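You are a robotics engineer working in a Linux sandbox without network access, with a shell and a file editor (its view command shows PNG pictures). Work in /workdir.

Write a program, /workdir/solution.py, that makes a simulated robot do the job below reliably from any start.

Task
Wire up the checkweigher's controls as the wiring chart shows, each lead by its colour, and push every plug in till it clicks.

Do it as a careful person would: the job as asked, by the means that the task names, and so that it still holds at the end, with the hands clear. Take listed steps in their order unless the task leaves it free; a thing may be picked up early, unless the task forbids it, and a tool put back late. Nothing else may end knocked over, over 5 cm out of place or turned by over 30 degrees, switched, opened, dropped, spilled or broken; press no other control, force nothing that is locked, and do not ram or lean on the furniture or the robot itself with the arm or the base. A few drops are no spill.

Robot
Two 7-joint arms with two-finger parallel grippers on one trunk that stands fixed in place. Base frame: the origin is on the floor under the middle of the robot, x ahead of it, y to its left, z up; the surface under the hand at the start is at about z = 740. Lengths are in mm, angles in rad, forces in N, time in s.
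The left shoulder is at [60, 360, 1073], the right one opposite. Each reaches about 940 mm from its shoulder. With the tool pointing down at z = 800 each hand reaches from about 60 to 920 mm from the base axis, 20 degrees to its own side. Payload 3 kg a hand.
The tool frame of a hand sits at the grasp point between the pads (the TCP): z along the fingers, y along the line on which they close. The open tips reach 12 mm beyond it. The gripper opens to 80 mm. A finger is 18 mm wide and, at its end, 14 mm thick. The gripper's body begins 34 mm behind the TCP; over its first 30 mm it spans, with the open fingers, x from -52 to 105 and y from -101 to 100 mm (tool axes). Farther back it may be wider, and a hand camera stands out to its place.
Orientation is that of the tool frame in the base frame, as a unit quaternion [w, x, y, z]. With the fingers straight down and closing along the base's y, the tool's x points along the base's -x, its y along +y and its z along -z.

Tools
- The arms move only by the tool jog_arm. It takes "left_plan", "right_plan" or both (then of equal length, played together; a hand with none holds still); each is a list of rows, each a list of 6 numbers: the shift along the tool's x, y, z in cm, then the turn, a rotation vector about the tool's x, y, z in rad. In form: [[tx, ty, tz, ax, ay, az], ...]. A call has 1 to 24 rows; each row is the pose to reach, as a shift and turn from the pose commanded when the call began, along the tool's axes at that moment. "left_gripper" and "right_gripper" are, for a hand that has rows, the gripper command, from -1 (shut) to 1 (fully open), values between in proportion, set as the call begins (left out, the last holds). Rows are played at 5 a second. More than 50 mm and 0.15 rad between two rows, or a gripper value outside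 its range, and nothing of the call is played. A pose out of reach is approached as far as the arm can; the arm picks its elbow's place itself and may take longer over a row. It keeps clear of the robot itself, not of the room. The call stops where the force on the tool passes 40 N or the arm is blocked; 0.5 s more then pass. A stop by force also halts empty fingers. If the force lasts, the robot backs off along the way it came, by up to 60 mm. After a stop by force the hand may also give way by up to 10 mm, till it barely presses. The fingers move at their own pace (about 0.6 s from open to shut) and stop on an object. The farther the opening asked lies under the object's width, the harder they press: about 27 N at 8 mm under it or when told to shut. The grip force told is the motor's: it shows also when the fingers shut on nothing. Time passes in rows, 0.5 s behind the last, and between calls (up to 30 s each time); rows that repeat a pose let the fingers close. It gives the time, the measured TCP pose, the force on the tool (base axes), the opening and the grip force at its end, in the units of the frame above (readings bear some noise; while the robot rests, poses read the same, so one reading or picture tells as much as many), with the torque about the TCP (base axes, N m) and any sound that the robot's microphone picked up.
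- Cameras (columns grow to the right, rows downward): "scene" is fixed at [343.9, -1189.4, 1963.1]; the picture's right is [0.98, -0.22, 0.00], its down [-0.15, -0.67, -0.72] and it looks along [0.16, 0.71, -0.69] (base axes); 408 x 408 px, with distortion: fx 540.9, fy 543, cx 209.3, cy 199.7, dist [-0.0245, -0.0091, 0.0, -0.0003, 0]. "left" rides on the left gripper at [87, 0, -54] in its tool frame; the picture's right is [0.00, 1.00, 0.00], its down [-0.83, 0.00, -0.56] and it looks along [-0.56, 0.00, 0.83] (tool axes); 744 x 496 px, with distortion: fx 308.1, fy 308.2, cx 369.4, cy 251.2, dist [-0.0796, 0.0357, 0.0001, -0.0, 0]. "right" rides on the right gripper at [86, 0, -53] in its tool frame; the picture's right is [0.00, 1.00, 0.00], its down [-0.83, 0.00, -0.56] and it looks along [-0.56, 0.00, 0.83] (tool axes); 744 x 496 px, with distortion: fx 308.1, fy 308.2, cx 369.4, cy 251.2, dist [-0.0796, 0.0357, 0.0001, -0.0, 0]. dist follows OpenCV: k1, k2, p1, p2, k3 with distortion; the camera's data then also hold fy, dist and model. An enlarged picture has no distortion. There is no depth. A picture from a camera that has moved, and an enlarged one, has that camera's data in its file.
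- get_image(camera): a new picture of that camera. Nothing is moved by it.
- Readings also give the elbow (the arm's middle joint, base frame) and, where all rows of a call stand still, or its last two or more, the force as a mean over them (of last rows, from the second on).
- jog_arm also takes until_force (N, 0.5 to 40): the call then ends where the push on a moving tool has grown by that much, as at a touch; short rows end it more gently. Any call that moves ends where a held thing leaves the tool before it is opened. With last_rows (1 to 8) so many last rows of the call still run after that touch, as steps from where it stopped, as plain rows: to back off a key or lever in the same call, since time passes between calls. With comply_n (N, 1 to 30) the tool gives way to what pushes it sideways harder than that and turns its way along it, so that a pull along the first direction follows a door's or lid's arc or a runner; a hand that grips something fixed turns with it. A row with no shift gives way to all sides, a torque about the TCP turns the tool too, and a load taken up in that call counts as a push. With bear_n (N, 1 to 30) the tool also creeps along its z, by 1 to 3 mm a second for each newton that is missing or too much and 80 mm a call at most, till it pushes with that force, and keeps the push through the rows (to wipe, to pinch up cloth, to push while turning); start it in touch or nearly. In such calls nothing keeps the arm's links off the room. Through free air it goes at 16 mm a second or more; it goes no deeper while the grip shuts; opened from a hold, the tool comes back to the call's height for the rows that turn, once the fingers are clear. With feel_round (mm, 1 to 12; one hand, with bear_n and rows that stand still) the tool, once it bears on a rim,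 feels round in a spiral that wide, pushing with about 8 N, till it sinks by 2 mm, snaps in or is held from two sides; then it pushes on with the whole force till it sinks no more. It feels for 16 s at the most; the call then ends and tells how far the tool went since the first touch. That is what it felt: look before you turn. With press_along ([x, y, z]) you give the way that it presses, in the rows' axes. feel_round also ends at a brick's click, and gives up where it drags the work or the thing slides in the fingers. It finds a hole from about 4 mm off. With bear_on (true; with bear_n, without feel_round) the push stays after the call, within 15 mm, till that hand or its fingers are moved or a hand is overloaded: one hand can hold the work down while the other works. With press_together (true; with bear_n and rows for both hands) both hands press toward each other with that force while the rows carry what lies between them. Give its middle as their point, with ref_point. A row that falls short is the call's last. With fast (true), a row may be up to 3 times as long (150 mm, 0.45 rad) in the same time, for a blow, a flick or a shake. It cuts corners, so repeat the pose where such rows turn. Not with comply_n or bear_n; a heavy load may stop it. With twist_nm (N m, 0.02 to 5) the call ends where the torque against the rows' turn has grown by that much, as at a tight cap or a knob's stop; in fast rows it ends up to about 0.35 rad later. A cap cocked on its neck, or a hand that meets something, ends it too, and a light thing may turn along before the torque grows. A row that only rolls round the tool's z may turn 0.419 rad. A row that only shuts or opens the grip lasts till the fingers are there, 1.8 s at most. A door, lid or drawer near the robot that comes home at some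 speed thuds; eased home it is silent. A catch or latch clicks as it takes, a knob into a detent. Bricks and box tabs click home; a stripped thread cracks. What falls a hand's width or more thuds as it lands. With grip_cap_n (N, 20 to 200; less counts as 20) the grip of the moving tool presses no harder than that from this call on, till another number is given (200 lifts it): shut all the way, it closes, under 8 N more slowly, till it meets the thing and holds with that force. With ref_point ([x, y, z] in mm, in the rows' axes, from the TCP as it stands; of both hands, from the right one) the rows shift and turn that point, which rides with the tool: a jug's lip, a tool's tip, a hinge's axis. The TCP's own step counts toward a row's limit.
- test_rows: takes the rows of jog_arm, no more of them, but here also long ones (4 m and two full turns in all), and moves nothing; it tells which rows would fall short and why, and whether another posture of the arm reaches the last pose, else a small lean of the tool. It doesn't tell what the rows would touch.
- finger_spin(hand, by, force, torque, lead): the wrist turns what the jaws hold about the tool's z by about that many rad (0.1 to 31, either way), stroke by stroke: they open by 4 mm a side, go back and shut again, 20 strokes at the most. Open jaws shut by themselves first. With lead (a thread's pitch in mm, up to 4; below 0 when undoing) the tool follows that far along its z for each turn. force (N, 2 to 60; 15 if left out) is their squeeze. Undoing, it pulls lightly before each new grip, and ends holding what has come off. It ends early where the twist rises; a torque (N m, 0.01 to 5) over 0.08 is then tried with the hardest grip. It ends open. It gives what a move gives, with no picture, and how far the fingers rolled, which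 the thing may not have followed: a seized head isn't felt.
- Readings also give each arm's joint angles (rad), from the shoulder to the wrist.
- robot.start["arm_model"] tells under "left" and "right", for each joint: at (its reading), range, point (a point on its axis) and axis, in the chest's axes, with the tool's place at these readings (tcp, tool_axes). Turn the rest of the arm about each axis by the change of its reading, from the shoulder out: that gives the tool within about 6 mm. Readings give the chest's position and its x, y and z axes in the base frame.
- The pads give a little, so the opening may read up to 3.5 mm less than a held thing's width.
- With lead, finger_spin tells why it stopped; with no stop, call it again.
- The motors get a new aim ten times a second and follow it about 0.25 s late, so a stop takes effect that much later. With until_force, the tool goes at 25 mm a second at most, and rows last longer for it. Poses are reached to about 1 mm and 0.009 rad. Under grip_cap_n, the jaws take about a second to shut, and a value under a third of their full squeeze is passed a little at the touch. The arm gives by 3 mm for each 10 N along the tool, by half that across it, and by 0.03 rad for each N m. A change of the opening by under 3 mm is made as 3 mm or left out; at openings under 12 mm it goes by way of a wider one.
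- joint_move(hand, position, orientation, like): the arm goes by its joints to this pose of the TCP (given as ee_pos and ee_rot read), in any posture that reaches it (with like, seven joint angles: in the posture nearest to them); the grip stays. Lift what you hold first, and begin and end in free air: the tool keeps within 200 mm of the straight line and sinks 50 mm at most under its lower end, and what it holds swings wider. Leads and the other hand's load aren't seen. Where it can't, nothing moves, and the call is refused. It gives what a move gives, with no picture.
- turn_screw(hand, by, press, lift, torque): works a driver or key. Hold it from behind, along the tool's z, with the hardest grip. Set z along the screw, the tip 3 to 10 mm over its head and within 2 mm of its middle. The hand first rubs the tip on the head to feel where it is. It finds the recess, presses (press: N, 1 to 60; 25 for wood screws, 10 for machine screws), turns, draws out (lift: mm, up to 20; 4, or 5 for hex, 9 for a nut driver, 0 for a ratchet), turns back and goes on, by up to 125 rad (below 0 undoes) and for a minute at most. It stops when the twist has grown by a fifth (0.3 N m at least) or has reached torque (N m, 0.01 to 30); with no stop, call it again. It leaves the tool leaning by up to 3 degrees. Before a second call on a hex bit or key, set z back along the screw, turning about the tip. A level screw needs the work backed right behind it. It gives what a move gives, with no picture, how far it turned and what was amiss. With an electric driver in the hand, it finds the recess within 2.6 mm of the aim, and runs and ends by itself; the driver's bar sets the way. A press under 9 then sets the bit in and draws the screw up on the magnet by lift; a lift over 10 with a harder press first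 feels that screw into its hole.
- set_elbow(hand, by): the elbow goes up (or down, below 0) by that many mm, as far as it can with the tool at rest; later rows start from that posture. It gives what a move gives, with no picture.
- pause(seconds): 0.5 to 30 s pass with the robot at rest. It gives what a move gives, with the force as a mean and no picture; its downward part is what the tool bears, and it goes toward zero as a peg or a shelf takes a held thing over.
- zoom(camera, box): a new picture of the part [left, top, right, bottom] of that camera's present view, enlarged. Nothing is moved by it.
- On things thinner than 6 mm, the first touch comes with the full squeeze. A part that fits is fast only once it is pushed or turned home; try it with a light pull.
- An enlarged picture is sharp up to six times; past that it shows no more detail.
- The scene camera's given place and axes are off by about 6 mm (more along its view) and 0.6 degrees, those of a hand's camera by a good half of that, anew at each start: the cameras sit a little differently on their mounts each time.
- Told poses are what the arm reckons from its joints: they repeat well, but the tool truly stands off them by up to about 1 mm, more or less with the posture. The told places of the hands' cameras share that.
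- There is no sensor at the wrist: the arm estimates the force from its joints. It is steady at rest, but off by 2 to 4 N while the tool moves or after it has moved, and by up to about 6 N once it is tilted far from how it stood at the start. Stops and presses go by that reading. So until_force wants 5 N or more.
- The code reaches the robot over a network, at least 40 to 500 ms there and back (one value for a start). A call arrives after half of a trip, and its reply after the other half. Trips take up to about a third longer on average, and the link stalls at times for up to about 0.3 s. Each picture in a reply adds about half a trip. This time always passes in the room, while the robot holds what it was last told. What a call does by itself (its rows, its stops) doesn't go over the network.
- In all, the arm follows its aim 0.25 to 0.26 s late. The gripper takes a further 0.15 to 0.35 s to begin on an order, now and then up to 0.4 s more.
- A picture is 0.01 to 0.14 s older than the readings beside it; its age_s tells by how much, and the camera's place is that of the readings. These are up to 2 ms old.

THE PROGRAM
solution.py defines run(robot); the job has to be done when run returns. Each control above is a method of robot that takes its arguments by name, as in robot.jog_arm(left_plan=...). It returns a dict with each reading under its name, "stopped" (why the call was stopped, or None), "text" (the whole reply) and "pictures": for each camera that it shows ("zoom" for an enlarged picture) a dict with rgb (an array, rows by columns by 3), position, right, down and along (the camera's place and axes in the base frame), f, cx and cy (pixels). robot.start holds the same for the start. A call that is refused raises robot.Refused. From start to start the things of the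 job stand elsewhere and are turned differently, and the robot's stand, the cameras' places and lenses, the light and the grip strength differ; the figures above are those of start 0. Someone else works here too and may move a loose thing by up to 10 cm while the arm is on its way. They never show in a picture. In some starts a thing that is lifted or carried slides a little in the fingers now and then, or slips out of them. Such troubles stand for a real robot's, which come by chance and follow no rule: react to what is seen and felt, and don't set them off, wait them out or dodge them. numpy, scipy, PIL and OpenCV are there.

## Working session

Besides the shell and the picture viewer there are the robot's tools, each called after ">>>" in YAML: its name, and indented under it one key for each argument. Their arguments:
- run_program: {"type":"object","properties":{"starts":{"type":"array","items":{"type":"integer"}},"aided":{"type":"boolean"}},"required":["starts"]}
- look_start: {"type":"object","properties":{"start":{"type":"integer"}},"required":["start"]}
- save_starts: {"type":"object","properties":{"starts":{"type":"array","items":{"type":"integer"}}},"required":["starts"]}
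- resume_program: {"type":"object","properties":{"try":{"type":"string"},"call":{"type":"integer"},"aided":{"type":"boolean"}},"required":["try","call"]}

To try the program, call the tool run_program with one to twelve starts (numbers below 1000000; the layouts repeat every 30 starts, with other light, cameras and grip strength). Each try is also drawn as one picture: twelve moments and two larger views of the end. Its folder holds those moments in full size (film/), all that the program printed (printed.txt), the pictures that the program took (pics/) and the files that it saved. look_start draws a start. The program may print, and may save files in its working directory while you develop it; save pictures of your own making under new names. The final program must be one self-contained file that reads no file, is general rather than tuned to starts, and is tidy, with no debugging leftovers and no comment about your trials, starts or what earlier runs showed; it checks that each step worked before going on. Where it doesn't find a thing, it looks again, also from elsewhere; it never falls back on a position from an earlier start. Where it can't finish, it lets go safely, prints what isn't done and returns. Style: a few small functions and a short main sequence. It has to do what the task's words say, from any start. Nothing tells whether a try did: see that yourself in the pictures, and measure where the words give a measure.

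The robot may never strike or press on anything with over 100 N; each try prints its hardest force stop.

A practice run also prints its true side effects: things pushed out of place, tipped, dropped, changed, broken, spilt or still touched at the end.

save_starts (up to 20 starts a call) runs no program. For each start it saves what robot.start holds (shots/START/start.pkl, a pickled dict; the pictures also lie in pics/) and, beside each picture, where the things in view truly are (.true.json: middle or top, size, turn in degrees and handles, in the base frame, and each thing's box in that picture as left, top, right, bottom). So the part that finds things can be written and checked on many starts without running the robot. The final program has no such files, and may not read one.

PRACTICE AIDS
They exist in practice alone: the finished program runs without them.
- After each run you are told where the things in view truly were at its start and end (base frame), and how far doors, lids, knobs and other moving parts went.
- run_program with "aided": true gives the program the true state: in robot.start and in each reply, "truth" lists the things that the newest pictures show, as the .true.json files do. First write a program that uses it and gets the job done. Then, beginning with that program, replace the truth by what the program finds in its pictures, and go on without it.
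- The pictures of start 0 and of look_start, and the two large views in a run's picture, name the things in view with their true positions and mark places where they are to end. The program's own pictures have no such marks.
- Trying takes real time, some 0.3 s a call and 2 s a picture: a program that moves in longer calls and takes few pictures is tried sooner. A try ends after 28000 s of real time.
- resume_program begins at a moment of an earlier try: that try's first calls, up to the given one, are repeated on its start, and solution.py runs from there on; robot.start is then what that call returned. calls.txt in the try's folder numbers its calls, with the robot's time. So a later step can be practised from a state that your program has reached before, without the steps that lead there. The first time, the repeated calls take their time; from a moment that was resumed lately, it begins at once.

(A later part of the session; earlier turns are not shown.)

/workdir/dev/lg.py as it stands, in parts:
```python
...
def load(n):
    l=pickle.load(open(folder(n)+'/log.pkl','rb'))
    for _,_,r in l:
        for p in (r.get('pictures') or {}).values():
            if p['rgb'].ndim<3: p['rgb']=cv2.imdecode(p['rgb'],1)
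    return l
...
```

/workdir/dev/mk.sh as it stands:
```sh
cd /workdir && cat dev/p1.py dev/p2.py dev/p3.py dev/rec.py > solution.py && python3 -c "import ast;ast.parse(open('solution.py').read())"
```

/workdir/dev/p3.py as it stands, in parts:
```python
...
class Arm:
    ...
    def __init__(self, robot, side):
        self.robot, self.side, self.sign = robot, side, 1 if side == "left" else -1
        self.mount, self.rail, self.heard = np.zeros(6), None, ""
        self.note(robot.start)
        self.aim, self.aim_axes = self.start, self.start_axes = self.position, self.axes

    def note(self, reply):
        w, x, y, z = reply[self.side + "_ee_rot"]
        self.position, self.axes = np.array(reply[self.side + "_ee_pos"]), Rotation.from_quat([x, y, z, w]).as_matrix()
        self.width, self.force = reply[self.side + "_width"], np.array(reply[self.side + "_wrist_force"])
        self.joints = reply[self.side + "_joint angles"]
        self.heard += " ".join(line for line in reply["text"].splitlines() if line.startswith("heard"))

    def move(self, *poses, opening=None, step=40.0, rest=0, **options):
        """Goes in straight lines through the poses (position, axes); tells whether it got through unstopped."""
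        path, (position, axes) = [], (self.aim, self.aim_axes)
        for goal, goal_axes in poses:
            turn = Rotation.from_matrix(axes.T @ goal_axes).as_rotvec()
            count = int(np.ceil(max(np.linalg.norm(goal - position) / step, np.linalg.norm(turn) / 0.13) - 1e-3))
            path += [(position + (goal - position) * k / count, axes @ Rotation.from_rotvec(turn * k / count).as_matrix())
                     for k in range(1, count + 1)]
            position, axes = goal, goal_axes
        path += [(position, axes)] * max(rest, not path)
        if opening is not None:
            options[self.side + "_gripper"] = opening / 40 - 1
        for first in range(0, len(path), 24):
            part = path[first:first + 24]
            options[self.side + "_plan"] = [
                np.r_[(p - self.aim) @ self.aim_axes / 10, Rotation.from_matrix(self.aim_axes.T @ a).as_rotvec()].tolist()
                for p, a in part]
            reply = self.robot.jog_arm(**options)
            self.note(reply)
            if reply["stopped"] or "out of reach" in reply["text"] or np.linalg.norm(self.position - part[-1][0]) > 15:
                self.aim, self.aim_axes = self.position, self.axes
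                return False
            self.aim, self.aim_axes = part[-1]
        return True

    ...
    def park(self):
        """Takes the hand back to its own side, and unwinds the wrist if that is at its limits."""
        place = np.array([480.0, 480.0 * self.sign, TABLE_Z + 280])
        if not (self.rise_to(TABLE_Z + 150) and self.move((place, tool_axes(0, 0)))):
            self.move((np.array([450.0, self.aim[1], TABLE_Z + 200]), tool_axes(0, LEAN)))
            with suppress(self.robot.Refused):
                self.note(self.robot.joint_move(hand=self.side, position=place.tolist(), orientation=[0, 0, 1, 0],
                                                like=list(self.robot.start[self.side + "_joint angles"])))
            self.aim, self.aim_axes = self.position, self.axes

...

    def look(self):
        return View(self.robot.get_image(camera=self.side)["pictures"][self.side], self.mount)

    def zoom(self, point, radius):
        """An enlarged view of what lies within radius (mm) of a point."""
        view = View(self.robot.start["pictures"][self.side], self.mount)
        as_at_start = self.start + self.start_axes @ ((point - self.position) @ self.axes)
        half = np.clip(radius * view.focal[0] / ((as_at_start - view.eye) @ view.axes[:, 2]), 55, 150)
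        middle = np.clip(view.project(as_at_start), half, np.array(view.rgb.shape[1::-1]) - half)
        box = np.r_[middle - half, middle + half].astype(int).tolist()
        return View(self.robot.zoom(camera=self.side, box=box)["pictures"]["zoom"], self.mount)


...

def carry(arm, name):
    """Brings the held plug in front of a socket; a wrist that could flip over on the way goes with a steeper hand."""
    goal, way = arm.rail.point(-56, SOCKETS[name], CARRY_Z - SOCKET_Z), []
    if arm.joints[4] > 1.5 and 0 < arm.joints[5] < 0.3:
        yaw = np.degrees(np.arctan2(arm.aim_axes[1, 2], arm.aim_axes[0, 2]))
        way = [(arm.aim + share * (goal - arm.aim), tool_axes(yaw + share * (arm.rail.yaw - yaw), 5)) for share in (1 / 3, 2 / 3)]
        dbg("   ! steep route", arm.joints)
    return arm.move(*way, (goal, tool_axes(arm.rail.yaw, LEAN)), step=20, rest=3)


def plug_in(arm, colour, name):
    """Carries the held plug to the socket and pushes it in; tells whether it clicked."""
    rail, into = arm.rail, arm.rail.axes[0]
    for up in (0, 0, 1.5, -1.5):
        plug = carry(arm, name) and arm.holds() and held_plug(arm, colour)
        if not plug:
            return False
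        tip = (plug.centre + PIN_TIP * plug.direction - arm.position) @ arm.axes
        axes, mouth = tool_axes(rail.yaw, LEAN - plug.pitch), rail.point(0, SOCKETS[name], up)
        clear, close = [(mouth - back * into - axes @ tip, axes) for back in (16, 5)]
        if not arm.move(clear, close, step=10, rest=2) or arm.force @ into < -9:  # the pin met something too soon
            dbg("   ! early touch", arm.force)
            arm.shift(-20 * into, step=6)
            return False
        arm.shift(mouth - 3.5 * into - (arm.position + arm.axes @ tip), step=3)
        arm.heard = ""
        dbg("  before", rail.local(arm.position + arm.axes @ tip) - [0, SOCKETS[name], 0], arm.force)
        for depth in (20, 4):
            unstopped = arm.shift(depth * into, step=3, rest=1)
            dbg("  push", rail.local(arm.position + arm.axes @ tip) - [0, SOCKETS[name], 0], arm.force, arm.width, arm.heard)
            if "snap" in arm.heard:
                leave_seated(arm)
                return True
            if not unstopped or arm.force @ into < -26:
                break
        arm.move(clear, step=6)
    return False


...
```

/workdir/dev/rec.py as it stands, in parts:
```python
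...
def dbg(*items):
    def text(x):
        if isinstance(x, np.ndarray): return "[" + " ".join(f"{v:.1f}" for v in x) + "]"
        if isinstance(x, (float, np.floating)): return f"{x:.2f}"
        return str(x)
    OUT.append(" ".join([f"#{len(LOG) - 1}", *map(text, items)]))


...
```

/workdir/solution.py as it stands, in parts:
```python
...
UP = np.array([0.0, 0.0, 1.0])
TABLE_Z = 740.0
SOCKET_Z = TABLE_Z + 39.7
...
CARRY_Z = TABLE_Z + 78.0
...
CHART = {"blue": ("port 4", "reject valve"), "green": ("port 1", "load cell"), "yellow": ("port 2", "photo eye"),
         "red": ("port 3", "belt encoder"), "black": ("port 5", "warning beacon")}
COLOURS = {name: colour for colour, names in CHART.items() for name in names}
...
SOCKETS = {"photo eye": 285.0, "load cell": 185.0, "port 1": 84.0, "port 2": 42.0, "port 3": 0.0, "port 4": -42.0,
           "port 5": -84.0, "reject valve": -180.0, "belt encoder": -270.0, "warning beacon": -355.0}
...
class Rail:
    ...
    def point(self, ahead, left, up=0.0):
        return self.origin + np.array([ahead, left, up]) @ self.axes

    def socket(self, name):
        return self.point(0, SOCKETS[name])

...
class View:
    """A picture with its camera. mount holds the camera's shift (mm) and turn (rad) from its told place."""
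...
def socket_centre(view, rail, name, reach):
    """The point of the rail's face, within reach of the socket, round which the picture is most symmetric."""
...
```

```bash
cd /workdir; cat > dev/fl3.py <<'EOF'
import pickle,numpy as np
np.set_printoptions(precision=2,suppress=True,linewidth=200)
out=pickle.load(open('/tmp/joints.pkl','rb'))
pts=[]
for k,rows in out.items():
    for side,a,b in (('left',1,2),('right',3,4)):
        R=[rows[0]]+[r for r in rows if r[5] in (side,'joint_move')]
        fl=[r[b][1]<0 and abs(r[b][2])>1.6 for r in R]
        for i in range(1,len(R)):
            if fl[i]!=fl[i-1]: print(k,side,'flip' if fl[i] else 'back',*[f"\n    {R[j][0]} {R[j][5]} {R[j][a]} {R[j][b]}" for j in (i-2,i-1,i)])
        pts+=[(np.hypot(r[a][0]-60,abs(r[a][1])-360) if r[a][1]*(1 if side=='left' else -1)>0 else np.hypot(r[a][0]-60,abs(r[a][1])+360),r[a][2],r[b][1],abs(r[b][2])) for r in R]
pts=np.array(pts); pts=pts[pts[:,3]<1.2]
for z0,z1 in ((750,800),(800,860),(860,900),(900,960),(960,1040),(1040,1200)):
    print(z0,z1,[(d,round(float(np.median(s[:,2])),2),round(float(s[:,2].min()),2),len(s)) for d in range(350,750,50) for s in [pts[(pts[:,1]>=z0)&(pts[:,1]<z1)&(pts[:,0]>=d)&(pts[:,0]<d+50)]] if len(s)])
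EOF
python3 dev/fl3.py
```

```text
020_start35 left flip 
    148 left [702.4, 365.6, 889.9] [-0.616, 0.518, 0.548, 2.098, -0.869, 0.244, 0.63] 
    149 left [480.0, 479.6, 1019.8] [-1.192, -0.428, 0.888, 2.494, 0.408, 0.962, -0.592] 
    176 left [593.1, -5.6, 876.4] [-1.669, -0.892, 2.108, 1.777, 0.897, 1.026, 0.979]
020_start35 left back 
    192 left [704.5, 80.2, 866.6] [-1.967, -0.84, 2.36, 1.827, 0.819, 0.412, -0.037] 
    193 left [704.8, 80.4, 890.2] [-1.936, -0.806, 2.313, 1.838, 0.791, 0.45, -0.019] 
    194 left [479.9, 479.6, 1020.1] [-1.197, -0.429, 0.892, 2.492, 0.41, 0.965, -0.593]
020_start35 left flip 
    193 left [704.8, 80.4, 890.2] [-1.936, -0.806, 2.313, 1.838, 0.791, 0.45, -0.019] 
    194 left [479.9, 479.6, 1020.1] [-1.197, -0.429, 0.892, 2.492, 0.41, 0.965, -0.593] 
    246 left [730.0, 39.0, 884.2] [-2.19, -0.984, 2.384, 1.288, 0.688, 1.129, 0.134]
020_start35 left back 
    292 left [728.8, 365.6, 885.1] [-2.423, -0.82, 2.264, 1.689, 0.731, 0.997, -0.424] 
    294 left [729.8, 365.6, 890.1] [-2.421, -0.815, 2.258, 1.684, 0.726, 1.007, -0.421] 
    295 left [480.1, 479.6, 1019.9] [-1.328, -0.508, 1.011, 2.484, 0.513, 1.005, -0.672]
020_start36 left flip 
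    13 left [591.8, 308.5, 889.3] [-0.846, 0.367, 0.906, 2.318, -0.452, 0.559, -0.215] 
    14 left [480.3, 479.3, 1019.8] [-1.161, -0.407, 0.857, 2.491, 0.384, 0.96, -0.571] 
    49 left [542.3, 114.3, 876.9] [-1.613, -0.576, 2.086, 2.21, 0.744, 0.771, 0.487]
020_start36 left back 
    64 left [639.1, 38.1, 789.7] [-1.967, -0.862, 2.555, 1.939, 0.763, 0.173, 0.093] 
    65 left [603.3, 38.9, 866.9] [-1.733, -0.677, 2.347, 2.119, 0.693, 0.246, 0.155] 
    66 left [470.0, 215.1, 930.0] [-0.836, -0.255, 1.211, 2.585, 0.379, 0.682, 0.066]
020_start42 right flip 
    209 right [599.8, -20.5, 864.3] [1.386, 0.672, -0.752, 2.108, 0.574, 0.222, 0.286] 
    210 right [467.4, -239.6, 928.6] [1.454, -0.314, -1.215, 2.613, -0.466, 0.695, 0.63] 
    214 right [552.5, -350.4, 875.3] [2.018, -0.417, -2.044, 2.388, -0.625, 0.66, 0.255]
020_start42 right back 
    229 right [632.5, -375.2, 786.8] [2.217, -0.796, -2.388, 2.14, -1.772, 0.333, 1.265] 
    230 right [596.5, -375.7, 863.3] [2.051, -0.524, -2.243, 2.351, -1.518, 0.258, 1.117] 
    231 right [466.3, -239.7, 928.4] [1.588, -0.48, -1.356, 2.594, -0.689, 0.787, 0.792]
020_start42 right flip 
    230 right [596.5, -375.7, 863.3] [2.051, -0.524, -2.243, 2.351, -1.518, 0.258, 1.117] 
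    231 right [466.3, -239.7, 928.4] [1.588, -0.48, -1.356, 2.594, -0.689, 0.787, 0.792] 
    234 right [541.6, -252.5, 875.3] [2.072, -0.611, -1.89, 2.358, -0.881, 0.787, 0.264]
020_start42 right back 
    281 right [628.9, 20.8, 883.6] [2.84, -1.178, -1.887, 1.581, -1.162, 1.272, 1.162] 
    283 right [629.0, 20.6, 889.1] [2.838, -1.171, -1.88, 1.581, -1.155, 1.278, 1.161] 
    284 right [477.0, -481.0, 1018.0] [1.19, -1.185, -1.239, 2.419, -1.07, 1.484, 0.517]
020_start45 left flip 
    21 left [642.0, 314.9, 889.7] [-0.78, 0.506, 0.855, 2.131, -0.55, 0.656, -0.129] 
    22 left [479.9, 479.3, 1019.9] [-1.18, -0.424, 0.876, 2.496, 0.401, 0.956, -0.586] 
    45 left [639.1, 41.0, 877.1] [-1.951, -0.771, 2.337, 1.731, 0.672, 0.941, -0.211]
020_start45 left back 
    521 left [508.8, -9.2, 928.8] [-1.358, -0.667, 1.955, 2.04, 0.757, 0.974, 0.113] 
    525 left [508.7, -9.2, 928.8] [-1.358, -0.667, 1.955, 2.04, 0.757, 0.974, 0.113] 
    526 left [479.2, 478.7, 1022.0] [-1.21, -0.44, 0.902, 2.489, 0.419, 0.979, -0.597]
020_start45 left flip 
    526 left [479.2, 478.7, 1022.0] [-1.21, -0.44, 0.902, 2.489, 0.419, 0.979, -0.597] 
    717 joint_move [479.2, 478.6, 1021.7] [-1.192, -0.433, 0.888, 2.491, 0.405, 0.972, -0.585] 
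    797 left [673.3, 27.5, 886.0] [-2.012, -0.866, 2.327, 1.553, 0.702, 1.033, 0.04]
020_start45 left back 
    1287 left [507.7, -9.0, 929.4] [-1.354, -0.651, 1.957, 2.054, 0.756, 0.956, 0.112] 
    1291 left [507.7, -8.9, 929.4] [-1.354, -0.651, 1.957, 2.054, 0.756, 0.956, 0.112] 
    1292 left [479.0, 479.9, 1019.5] [-1.19, -0.424, 0.885, 2.492, 0.403, 0.967, -0.595]
020_start45 left flip 
    1291 left [507.7, -8.9, 929.4] [-1.354, -0.651, 1.957, 2.054, 0.756, 0.956, 0.112] 
    1292 left [479.0, 479.9, 1019.5] [-1.19, -0.424, 0.885, 2.492, 0.403, 0.967, -0.595] 
    1490 left [670.1, 27.1, 884.9] [-2.009, -0.852, 2.337, 1.573, 0.691, 1.016, 0.037]
020_start45 left back 
    1978 left [508.9, -7.4, 929.4] [-1.36, -0.654, 1.957, 2.047, 0.754, 0.969, 0.105] 
    1982 left [508.8, -7.4, 929.4] [-1.36, -0.654, 1.957, 2.047, 0.754, 0.967, 0.105] 
    1983 left [479.2, 480.8, 1019.8] [-1.203, -0.429, 0.894, 2.492, 0.41, 0.967, -0.599]
020_start45 left flip 
    1983 left [479.2, 480.8, 1019.8] [-1.203, -0.429, 0.894, 2.492, 0.41, 0.967, -0.599] 
    2016 joint_move [479.3, 480.2, 1020.0] [-1.199, -0.428, 0.892, 2.492, 0.407, 0.967, -0.597] 
    2188 left [671.4, 28.6, 886.0] [-2.012, -0.855, 2.334, 1.566, 0.696, 1.026, 0.031]
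020_start45 left back 
    2212 left [686.5, 422.8, 870.6] [-2.457, -0.731, 2.272, 1.871, 0.723, 0.887, -0.634] 
    2214 left [686.1, 422.9, 890.4] [-2.433, -0.703, 2.239, 1.873, 0.698, 0.915, -0.62] 
    2215 left [479.7, 480.4, 1019.1] [-1.316, -0.497, 1.0, 2.487, 0.501, 0.997, -0.672]
021_start66 left flip 
    13 left [595.8, 310.0, 889.5] [-0.853, 0.386, 0.911, 2.3, -0.475, 0.576, -0.204] 
    14 left [479.9, 479.4, 1020.1] [-1.19, -0.426, 0.888, 2.492, 0.398, 0.965, -0.586] 
    49 left [540.7, 115.4, 876.8] [-1.588, -0.599, 2.056, 2.21, 0.778, 0.794, 0.456]
021_start66 left back 
    64 left [638.3, 37.5, 788.1] [-1.915, -0.895, 2.506, 1.923, 0.869, 0.204, 0.028] 
    65 left [602.5, 37.7, 865.8] [-1.698, -0.707, 2.316, 2.108, 0.756, 0.267, 0.119] 
    66 left [468.9, 214.6, 929.6] [-0.904, -0.312, 1.288, 2.581, 0.464, 0.707, 0.003]
021_start66 left flip 
    65 left [602.5, 37.7, 865.8] [-1.698, -0.707, 2.316, 2.108, 0.756, 0.267, 0.119] 
    66 left [468.9, 214.6, 929.6] [-0.904, -0.312, 1.288, 2.581, 0.464, 0.707, 0.003] 
    70 left [588.6, 150.1, 877.8] [-1.85, -0.569, 2.21, 2.117, 0.667, 0.775, -0.024]
021_start66 left back 
    85 left [636.7, 163.8, 788.5] [-1.95, -0.862, 2.419, 2.049, 1.407, 0.246, -0.602] 
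    86 left [602.4, 164.2, 865.3] [-1.709, -0.674, 2.197, 2.251, 1.215, 0.283, -0.45] 
    87 left [469.4, 214.3, 930.3] [-1.028, -0.506, 1.415, 2.553, 0.719, 0.815, -0.173]
021_start66 left flip 
    86 left [602.4, 164.2, 865.3] [-1.709, -0.674, 2.197, 2.251, 1.215, 0.283, -0.45] 
    87 left [469.4, 214.3, 930.3] [-1.028, -0.506, 1.415, 2.553, 0.719, 0.815, -0.173] 
    90 left [592.0, 242.6, 877.2] [-1.829, -0.639, 2.035, 2.187, 0.813, 0.822, -0.23]
021_start66 left back 
    105 left [638.0, 265.2, 789.1] [-2.105, -0.812, 2.424, 2.101, 1.679, 0.257, -1.037] 
    106 left [601.7, 265.4, 865.1] [-1.932, -0.548, 2.281, 2.323, 1.401, 0.197, -0.846] 
    107 left [469.0, 243.7, 930.1] [-1.042, -0.508, 1.374, 2.583, 0.716, 0.81, -0.234]
021_start66 left flip 
    106 left [601.7, 265.4, 865.1] [-1.932, -0.548, 2.281, 2.323, 1.401, 0.197, -0.846] 
    107 left [469.0, 243.7, 930.1] [-1.042, -0.508, 1.374, 2.583, 0.716, 0.81, -0.234] 
    111 left [563.1, 387.0, 877.1] [-2.093, -0.431, 2.073, 2.353, 0.635, 0.67, -0.953]
021_start66 left back 
    126 left [637.6, 364.5, 788.0] [-2.264, -0.796, 2.388, 2.129, 1.758, 0.347, -1.288] 
    127 left [602.2, 365.1, 864.4] [-2.098, -0.531, 2.239, 2.337, 1.515, 0.281, -1.148] 
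    128 left [469.1, 244.0, 930.0] [-1.059, -0.552, 1.389, 2.578, 0.761, 0.836, -0.269]
021_start66 left flip 
    127 left [602.2, 365.1, 864.4] [-2.098, -0.531, 2.239, 2.337, 1.515, 0.281, -1.148] 
    128 left [469.1, 244.0, 930.0] [-1.059, -0.552, 1.389, 2.578, 0.761, 0.836, -0.269] 
    131 left [546.4, 276.5, 877.0] [-1.792, -0.442, 2.007, 2.384, 0.668, 0.672, -0.841]
021_start66 left back 
    147 left [601.2, 122.6, 865.3] [-1.641, -0.73, 2.187, 2.208, 1.194, 0.295, -0.346] 
    148 left [600.9, 122.3, 889.9] [-1.573, -0.703, 2.101, 2.229, 1.122, 0.333, -0.291] 
    149 left [479.9, 480.0, 1019.8] [-1.34, -0.513, 1.019, 2.482, 0.522, 1.009, -0.681]
021_start66 left flip 
    148 left [600.9, 122.3, 889.9] [-1.573, -0.703, 2.101, 2.229, 1.122, 0.333, -0.291] 
    149 left [479.9, 480.0, 1019.8] [-1.34, -0.513, 1.019, 2.482, 0.522, 1.009, -0.681] 
    156 left [592.0, 51.8, 876.9] [-1.648, -0.853, 2.051, 1.908, 0.922, 0.993, 0.4]
021_start66 left back 
    162 left [544.1, 29.3, 846.0] [-1.29, -1.033, 2.002, 2.142, 0.991, 0.564, 0.579] 
    163 left [544.1, 29.7, 890.1] [-1.225, -0.991, 1.895, 2.162, 0.922, 0.632, 0.595] 
    164 left [479.0, 478.7, 1020.5] [-1.248, -0.463, 0.939, 2.491, 0.447, 0.981, -0.62]
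021_start66 left flip 
    163 left [544.1, 29.7, 890.1] [-1.225, -0.991, 1.895, 2.162, 0.922, 0.632, 0.595] 
    164 left [479.0, 478.7, 1020.5] [-1.248, -0.463, 0.939, 2.491, 0.447, 0.981, -0.62] 
    171 left [591.4, 46.3, 876.3] [-1.707, -0.778, 2.142, 1.909, 0.824, 0.937, 0.279]
021_start66 left back 
    187 left [607.0, 80.9, 865.2] [-1.672, -0.724, 2.244, 2.145, 0.967, 0.3, -0.099] 
    188 left [606.6, 80.4, 890.1] [-1.609, -0.696, 2.162, 2.161, 0.915, 0.344, -0.063] 
    189 left [478.9, 478.9, 1020.3] [-1.236, -0.452, 0.927, 2.491, 0.438, 0.981, -0.611]
021_start66 left flip 
    188 left [606.6, 80.4, 890.1] [-1.609, -0.696, 2.162, 2.161, 0.915, 0.344, -0.063] 
    189 left [478.9, 478.9, 1020.3] [-1.236, -0.452, 0.927, 2.491, 0.438, 0.981, -0.611] 
    282 left [630.3, 38.1, 884.5] [-1.876, -0.78, 2.262, 1.758, 0.721, 0.963, 0.094]
021_start66 left back 
    299 left [628.2, 365.4, 885.1] [-2.15, -0.621, 2.108, 2.11, 0.744, 0.829, -0.497] 
    301 left [628.2, 365.2, 890.1] [-2.15, -0.602, 2.108, 2.112, 0.719, 0.831, -0.483] 
    302 left [478.9, 479.4, 1020.0] [-1.342, -0.527, 1.021, 2.487, 0.536, 1.014, -0.684]
023_start65 left flip 
    148 left [699.4, 365.2, 889.3] [-0.559, 0.497, 0.475, 2.119, -0.899, 0.178, 0.674] 
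    149 left [479.3, 479.7, 1020.5] [-1.199, -0.433, 0.894, 2.494, 0.41, 0.967, -0.593] 
    176 left [594.2, -4.9, 876.8] [-1.679, -0.883, 2.119, 1.775, 0.883, 1.023, 0.974]
023_start65 left back 
    192 left [702.6, 81.2, 865.1] [-1.991, -0.815, 2.4, 1.85, 0.782, 0.358, -0.019] 
    193 left [702.7, 80.7, 889.1] [-1.955, -0.78, 2.349, 1.862, 0.752, 0.396, -0.002] 
    194 left [478.8, 480.0, 1019.4] [-1.175, -0.419, 0.871, 2.496, 0.391, 0.96, -0.583]
024_start106 left flip 
    21 left [688.6, 323.7, 889.5] [-0.749, 0.653, 0.857, 1.937, -0.63, 0.771, -0.171] 
    22 left [479.9, 479.5, 1020.6] [-1.222, -0.445, 0.915, 2.492, 0.431, 0.972, -0.609] 
    57 left [679.3, 132.8, 876.7] [-2.054, -0.805, 2.274, 1.735, 0.742, 0.963, 0.243]
024_start106 left back 
    686 left [553.8, 125.6, 833.6] [-1.588, -0.724, 2.248, 2.295, 1.393, 0.215, -0.478] 
    687 left [553.4, 125.4, 890.0] [-1.403, -0.654, 2.021, 2.367, 1.168, 0.295, -0.302] 
    688 left [478.4, 478.8, 1021.5] [-1.333, -0.52, 1.014, 2.482, 0.515, 1.019, -0.674]
024_start106 left flip 
    687 left [553.4, 125.4, 890.0] [-1.403, -0.654, 2.021, 2.367, 1.168, 0.295, -0.302] 
    688 left [478.4, 478.8, 1021.5] [-1.333, -0.52, 1.014, 2.482, 0.515, 1.019, -0.674] 
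    740 left [729.0, 40.1, 884.4] [-2.131, -1.044, 2.265, 1.279, 0.801, 1.182, 0.086]
024_start106 left back 
    775 left [629.8, 84.0, 929.5] [-1.785, -0.731, 2.087, 1.833, 0.737, 1.038, -0.005] 
    777 left [629.7, 84.0, 929.5] [-1.785, -0.731, 2.087, 1.833, 0.737, 1.038, -0.005] 
    778 left [478.5, 478.6, 1021.5] [-1.274, -0.48, 0.962, 2.487, 0.466, 0.997, -0.641]
024_start106 left flip 
    777 left [629.7, 84.0, 929.5] [-1.785, -0.731, 2.087, 1.833, 0.737, 1.038, -0.005] 
    778 left [478.5, 478.6, 1021.5] [-1.274, -0.48, 0.962, 2.487, 0.466, 0.997, -0.641] 
    783 left [500.0, 144.8, 930.6] [-1.211, -0.545, 1.663, 2.37, 0.74, 0.867, -0.068]
024_start106 left back 
    783 left [500.0, 144.8, 930.6] [-1.211, -0.545, 1.663, 2.37, 0.74, 0.867, -0.068] 
    785 left [500.1, 145.0, 930.6] [-1.211, -0.545, 1.663, 2.37, 0.74, 0.867, -0.068] 
    786 left [478.6, 479.2, 1021.5] [-1.269, -0.475, 0.956, 2.485, 0.461, 0.997, -0.637]
024_start106 left flip 
    785 left [500.1, 145.0, 930.6] [-1.211, -0.545, 1.663, 2.37, 0.74, 0.867, -0.068] 
    786 left [478.6, 479.2, 1021.5] [-1.269, -0.475, 0.956, 2.485, 0.461, 0.997, -0.637] 
    791 left [570.8, 259.8, 930.3] [-1.705, -0.398, 1.89, 2.286, 0.539, 0.799, -0.187]
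024_start106 left back 
    1276 left [554.8, 126.2, 832.7] [-1.607, -0.717, 2.264, 2.292, 1.407, 0.206, -0.497] 
    1277 left [554.7, 126.0, 890.0] [-1.417, -0.644, 2.033, 2.367, 1.173, 0.284, -0.312] 
    1278 left [479.8, 479.9, 1019.2] [-1.337, -0.51, 1.018, 2.482, 0.517, 1.009, -0.674]
024_start106 left flip 
    1277 left [554.7, 126.0, 890.0] [-1.417, -0.644, 2.033, 2.367, 1.173, 0.284, -0.312] 
    1278 left [479.8, 479.9, 1019.2] [-1.337, -0.51, 1.018, 2.482, 0.517, 1.009, -0.674] 
    1289 left [729.8, 41.3, 885.6] [-2.124, -1.037, 2.262, 1.293, 0.805, 1.168, 0.075]
024_start106 left back 
    1324 left [629.6, 85.1, 929.9] [-1.784, -0.726, 2.087, 1.84, 0.742, 1.03, -0.01] 
    1326 left [629.6, 85.0, 929.9] [-1.784, -0.726, 2.087, 1.84, 0.742, 1.03, -0.01] 
    1327 left [480.0, 480.1, 1018.7] [-1.288, -0.471, 0.976, 2.485, 0.464, 0.99, -0.635]
024_start106 left flip 
    1326 left [629.6, 85.0, 929.9] [-1.784, -0.726, 2.087, 1.84, 0.742, 1.03, -0.01] 
    1327 left [480.0, 480.1, 1018.7] [-1.288, -0.471, 0.976, 2.485, 0.464, 0.99, -0.635] 
    1332 left [500.9, 146.6, 929.6] [-1.215, -0.536, 1.667, 2.375, 0.738, 0.855, -0.075]
024_start106 left back 
    1332 left [500.9, 146.6, 929.6] [-1.215, -0.536, 1.667, 2.375, 0.738, 0.855, -0.075] 
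    1334 left [500.6, 145.5, 929.5] [-1.215, -0.536, 1.667, 2.374, 0.738, 0.855, -0.073] 
    1335 left [479.1, 481.0, 1019.1] [-1.274, -0.466, 0.96, 2.487, 0.466, 0.986, -0.641]
024_start106 left flip 
    1334 left [500.6, 145.5, 929.5] [-1.215, -0.536, 1.667, 2.374, 0.738, 0.855, -0.073] 
    1335 left [479.1, 481.0, 1019.1] [-1.274, -0.466, 0.96, 2.487, 0.466, 0.986, -0.641] 
    1340 left [571.5, 261.4, 929.6] [-1.723, -0.393, 1.904, 2.285, 0.534, 0.798, -0.192]
024_start106 left back 
    1833 left [552.3, 124.7, 834.1] [-1.63, -0.688, 2.295, 2.3, 1.386, 0.171, -0.499] 
    1834 left [552.3, 125.3, 889.5] [-1.429, -0.618, 2.054, 2.377, 1.148, 0.253, -0.305] 
    1835 left [478.6, 479.5, 1020.8] [-1.306, -0.499, 0.988, 2.487, 0.497, 1.002, -0.67]
024_start106 left flip 
    1834 left [552.3, 125.3, 889.5] [-1.429, -0.618, 2.054, 2.377, 1.148, 0.253, -0.305] 
    1835 left [478.6, 479.5, 1020.8] [-1.306, -0.499, 0.988, 2.487, 0.497, 1.002, -0.67] 
    1846 left [728.0, 39.3, 885.1] [-2.142, -1.018, 2.302, 1.295, 0.763, 1.155, 0.089]
024_start106 left back 
    1877 left [712.0, 434.1, 870.3] [-2.459, -0.859, 2.201, 1.744, 0.822, 0.984, -0.595] 
    1879 left [712.2, 433.9, 890.7] [-2.44, -0.833, 2.169, 1.744, 0.799, 1.014, -0.585] 
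    1880 left [479.4, 479.3, 1020.0] [-1.412, -0.585, 1.082, 2.477, 0.597, 1.051, -0.74]
750 800 [(400, 0.65, 0.4, 25), (450, 0.62, 0.41, 291), (500, 0.63, 0.47, 681), (550, 0.65, 0.52, 1065), (600, 0.7, 0.61, 1212), (650, 0.79, 0.69, 1129), (700, 0.87, 0.78, 653)]
800 860 [(400, 0.42, 0.27, 14), (450, 0.46, 0.29, 103), (500, 0.45, 0.28, 186), (550, 0.5, 0.41, 316), (600, 0.59, 0.49, 410), (650, 0.69, 0.54, 213), (700, 0.76, 0.63, 105)]
860 900 [(400, 0.07, 0.07, 3), (450, 0.18, 0.14, 21), (500, 0.32, 0.17, 134), (550, 0.44, 0.25, 346), (600, 0.55, 0.35, 573), (650, 0.65, 0.5, 480), (700, 0.78, 0.57, 264)]
900 960 [(400, -0.13, -0.25, 18), (450, 0.04, -0.06, 153), (500, 0.17, 0.08, 284), (550, 0.31, 0.21, 94), (600, 0.41, 0.37, 55), (650, 0.55, 0.55, 1)]
960 1040 [(350, -0.39, -0.39, 2), (400, -0.29, -0.6, 324), (450, -0.16, -0.22, 7), (500, -0.05, -0.09, 9), (550, 0.12, 0.08, 9), (600, 0.32, 0.28, 5)]
1040 1200 [(350, -0.55, -0.55, 2), (400, -0.36, -0.43, 16), (450, -0.21, -0.3, 26), (500, -0.08, -0.14, 37), (550, 0.08, -0.01, 21), (600, 0.19, 0.16, 7), (650, 0.37, 0.37, 2)]
```

```bash
cd /workdir; cp dev/p3.py dev/p3_v6.py; python3 - <<'EOF'
s=open('dev/p3.py').read()
def rep(old,new):
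    global s
    assert s.count(old)==1,(s.count(old),old); s=s.replace(old,new)
rep('''        self.mount, self.rail, self.heard = np.zeros(6), None, ""
''','''        self.mount, self.error, self.rail, self.heard = np.zeros(6), np.zeros(3), None, ""
''')
rep('''        self.position, self.axes = np.array(reply[self.side + "_ee_pos"]), Rotation''','''        self.position, self.axes = reply[self.side + "_ee_pos"] + self.error, Rotation''')
rep('''    def move(self, *poses,''','''    def correct(self, by):
        """Notes that the hand truly stands this far from where it was taken to be."""
        self.error, self.position, self.aim = self.error + by, self.position + by, self.aim + by

    def move(self, *poses,''')
rep('''        """Takes the hand back to its own side, and unwinds the wrist if that is at its limits."""
        place = np.array([480.0, 480.0 * self.sign, TABLE_Z + 280])''','''        """Takes the hand to its own side, far enough out that the shoulder cannot flip; unwinds a wrist at its limits."""
        place = np.array([590.0, 600.0 * self.sign, TABLE_Z + 200])''')
rep('''    def look(self):
        return View(self.robot.get_image(camera=self.side)["pictures"][self.side], self.mount)
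''','''    def view(self, picture):
        return View({**picture, "position": picture["position"] + self.error}, self.mount)

    def look(self):
        return self.view(self.robot.get_image(camera=self.side)["pictures"][self.side])
''')
rep('''        return View(self.robot.zoom(camera=self.side, box=box)["pictures"]["zoom"], self.mount)''','''        return self.view(self.robot.zoom(camera=self.side, box=box)["pictures"]["zoom"])''')
rep('''def carry(arm, name):
    """Brings the held plug in front of a socket; a wrist that could flip over on the way goes with a steeper hand."""
    goal, way = arm.rail.point(-56, SOCKETS[name], CARRY_Z - SOCKET_Z), []
''','''def carry(arm, goal):
    """Brings the held plug to goal, facing the rail; a wrist that could flip over on the way goes with a steeper hand."""
    way = []
''')
rep('''def plug_in(arm, colour, name):''','''def bring_to(arm, name):
    """Carries the held plug before a socket, to one side so that the socket shows, and corrects the arm by that sight."""
    inward = np.sign(sum(SOCKETS[other] - SOCKETS[name] for other in CHART[COLOURS[name]]))
    for aside in (24 * inward, -24 * inward):
        if not carry(arm, arm.rail.point(-56, SOCKETS[name] + aside, 46)):
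            return False
        centre = socket_centre(arm.look(), arm.rail, name, 9)
        dbg("  sight", aside, None if centre is None else arm.rail.socket(name) - centre, arm.error, arm.joints)
        if centre is not None:
            arm.correct(arm.rail.socket(name) - centre)
            break
    return True


def plug_in(arm, colour, name):''')
rep('''        plug = carry(arm, name) and''','''        plug = bring_to(arm, name) and''')
rep('''        clear, close = [(mouth - back * into - axes @ tip, axes) for back in (16, 5)]
        if not arm.move(clear, close, step=10, rest=2) or arm.force @ into < -9:  # the pin met something too soon''',
'''        above, clear, close = [(mouth - back - axes @ tip, axes) for back in (22 * into - 25 * UP, 16 * into, 5 * into)]
        if not arm.move(above, clear, close, step=12, rest=2) or arm.force @ into < -9:  # the pin met something too soon''')
open('dev/p3.py','w').write(s)
EOF
sh dev/mk.sh; cat dev/rec.py dev/sm.py; sed -n '/^def carry/,/^def wire_lead/p' solution.py
```

```text
_run = run
LOG, OUT = [], []


def dbg(*items):
    def text(x):
        if isinstance(x, np.ndarray): return "[" + " ".join(f"{v:.1f}" for v in x) + "]"
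        if isinstance(x, (float, np.floating)): return f"{x:.2f}"
        return str(x)
    OUT.append(" ".join([f"#{len(LOG) - 1}", *map(text, items)]))


def run(robot):
    import pickle
    LOG.append(("start", {}, robot.start))

    class Rec:
        start, Refused = robot.start, robot.Refused

        def __getattr__(self, name):
            def call(**kw):
                r = getattr(robot, name)(**kw)
                keep = dict(r)
                if r.get("pictures"):
                    keep["pictures"] = {k: dict(p, rgb=cv2.imencode(".jpg", p["rgb"], [1, 97])[1]) for k, p in r["pictures"].items()}
                LOG.append((name, dict(kw), keep))
                heard = [l for l in r["text"].splitlines() if l.startswith("heard")]
                if (heard and heard != ["heard: snap"]) or r.get("stopped") or "out of reach" in r["text"]:
                    dbg("   !", heard, (r.get("stopped") or "")[:170], "OUT OF REACH" * ("out of reach" in r["text"]))
                return r
            return call
    try:
        _run(Rec())
    finally:
        open("dbg.txt", "w").write("\n".join(OUT) + "\n")
        pickle.dump(LOG, open("log.pkl", "wb"))
# summary of runs: python3 dev/sm.py RUN
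import sys,glob,re,numpy as np
for d in sorted(glob.glob(f'/workdir/runs/{int(sys.argv[1]):03d}_*'),key=lambda d:int(d.split('start')[-1])):
    T=open(d+'/dbg.txt').read().splitlines(); print('=====',d.split('/')[-1],T[-1].split()[0],open(d+'/printed.txt').read()[-600:])
    num=lambda t:[float(x) for x in re.findall(r'-?\d+\.?\d*',t.split(' ',1)[1].replace('port ','port_').replace('port_1','').replace('port_2','').replace('port_3','').replace('port_4','').replace('port_5',''))]
    cur=''
    for t in T:
        w=t.split(); k=w[1]; v=num(t); odd=False
        if k=='cal': odd=v[-1]>0.15
        elif k=='seen': odd=v[-1]<0.38
        elif k=='close': odd=v[-1]<0.38 or abs(v[2])>55
        elif k=='entry': odd=abs(v[0])+abs(v[1])>3 or v[-1]>40
        elif k=='grasp': odd=max(map(abs,v[:3]))>1.8 or not 12.5<v[3]<14.5 or max(map(abs,v[4:]))>6
        elif k=='held': odd=abs(v[0])>2.5 or abs(v[1])>1 or abs(v[2])>1.8 or abs(v[3])>2.5 or v[4]<0.42
        elif k=='before': odd=max(abs(v[1]),abs(v[2]))>1.2
        elif k=='push': odd='snap' not in t or v[3]<-30
        elif k=='check': odd=v[0]<-0.7 or v[0]>0.9 or v[-1]<0.33
        elif k=='!': odd=True
        else: cur=' '.join(w[1:]); continue
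        if odd: print(t[:150],' <',cur if k not in('seen','check','cal') else '','>')
def carry(arm, goal):
    """Brings the held plug to goal, facing the rail; a wrist that could flip over on the way goes with a steeper hand."""
    way = []
    if arm.joints[4] > 1.5 and 0 < arm.joints[5] < 0.3:
        yaw = np.degrees(np.arctan2(arm.aim_axes[1, 2], arm.aim_axes[0, 2]))
        way = [(arm.aim + share * (goal - arm.aim), tool_axes(yaw + share * (arm.rail.yaw - yaw), 5)) for share in (1 / 3, 2 / 3)]
        dbg("   ! steep route", arm.joints)
    return arm.move(*way, (goal, tool_axes(arm.rail.yaw, LEAN)), step=20, rest=3)


def bring_to(arm, name):
    """Carries the held plug before a socket, to one side so that the socket shows, and corrects the arm by that sight."""
    inward = np.sign(sum(SOCKETS[other] - SOCKETS[name] for other in CHART[COLOURS[name]]))
    for aside in (24 * inward, -24 * inward):
        if not carry(arm, arm.rail.point(-56, SOCKETS[name] + aside, 46)):
            return False
        centre = socket_centre(arm.look(), arm.rail, name, 9)
        dbg("  sight", aside, None if centre is None else arm.rail.socket(name) - centre, arm.error, arm.joints)
        if centre is not None:
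            arm.correct(arm.rail.socket(name) - centre)
            break
    return True


def plug_in(arm, colour, name):
    """Carries the held plug to the socket and pushes it in; tells whether it clicked."""
    rail, into = arm.rail, arm.rail.axes[0]
    for up in (0, 0, 1.5, -1.5):
        plug = bring_to(arm, name) and arm.holds() and held_plug(arm, colour)
        if not plug:
            return False
        tip = (plug.centre + PIN_TIP * plug.direction - arm.position) @ arm.axes
        axes, mouth = tool_axes(rail.yaw, LEAN - plug.pitch), rail.point(0, SOCKETS[name], up)
        above, clear, close = [(mouth - back - axes @ tip, axes) for back in (22 * into - 25 * UP, 16 * into, 5 * into)]
        if not arm.move(above, clear, close, step=12, rest=2) or arm.force @ into < -9:  # the pin met something too soon
            dbg("   ! early touch", arm.force)
            arm.shift(-20 * into, step=6)
            return False
        arm.shift(mouth - 3.5 * into - (arm.position + arm.axes @ tip), step=3)
        arm.heard = ""
        dbg("  before", rail.local(arm.position + arm.axes @ tip) - [0, SOCKETS[name], 0], arm.force)
        for depth in (20, 4):
            unstopped = arm.shift(depth * into, step=3, rest=1)
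            dbg("  push", rail.local(arm.position + arm.axes @ tip) - [0, SOCKETS[name], 0], arm.force, arm.width, arm.heard)
            if "snap" in arm.heard:
                leave_seated(arm)
                return True
            if not unstopped or arm.force @ into < -26:
                break
        arm.move(clear, step=6)
    return False


def wire_lead(arms, colour, wired):
```

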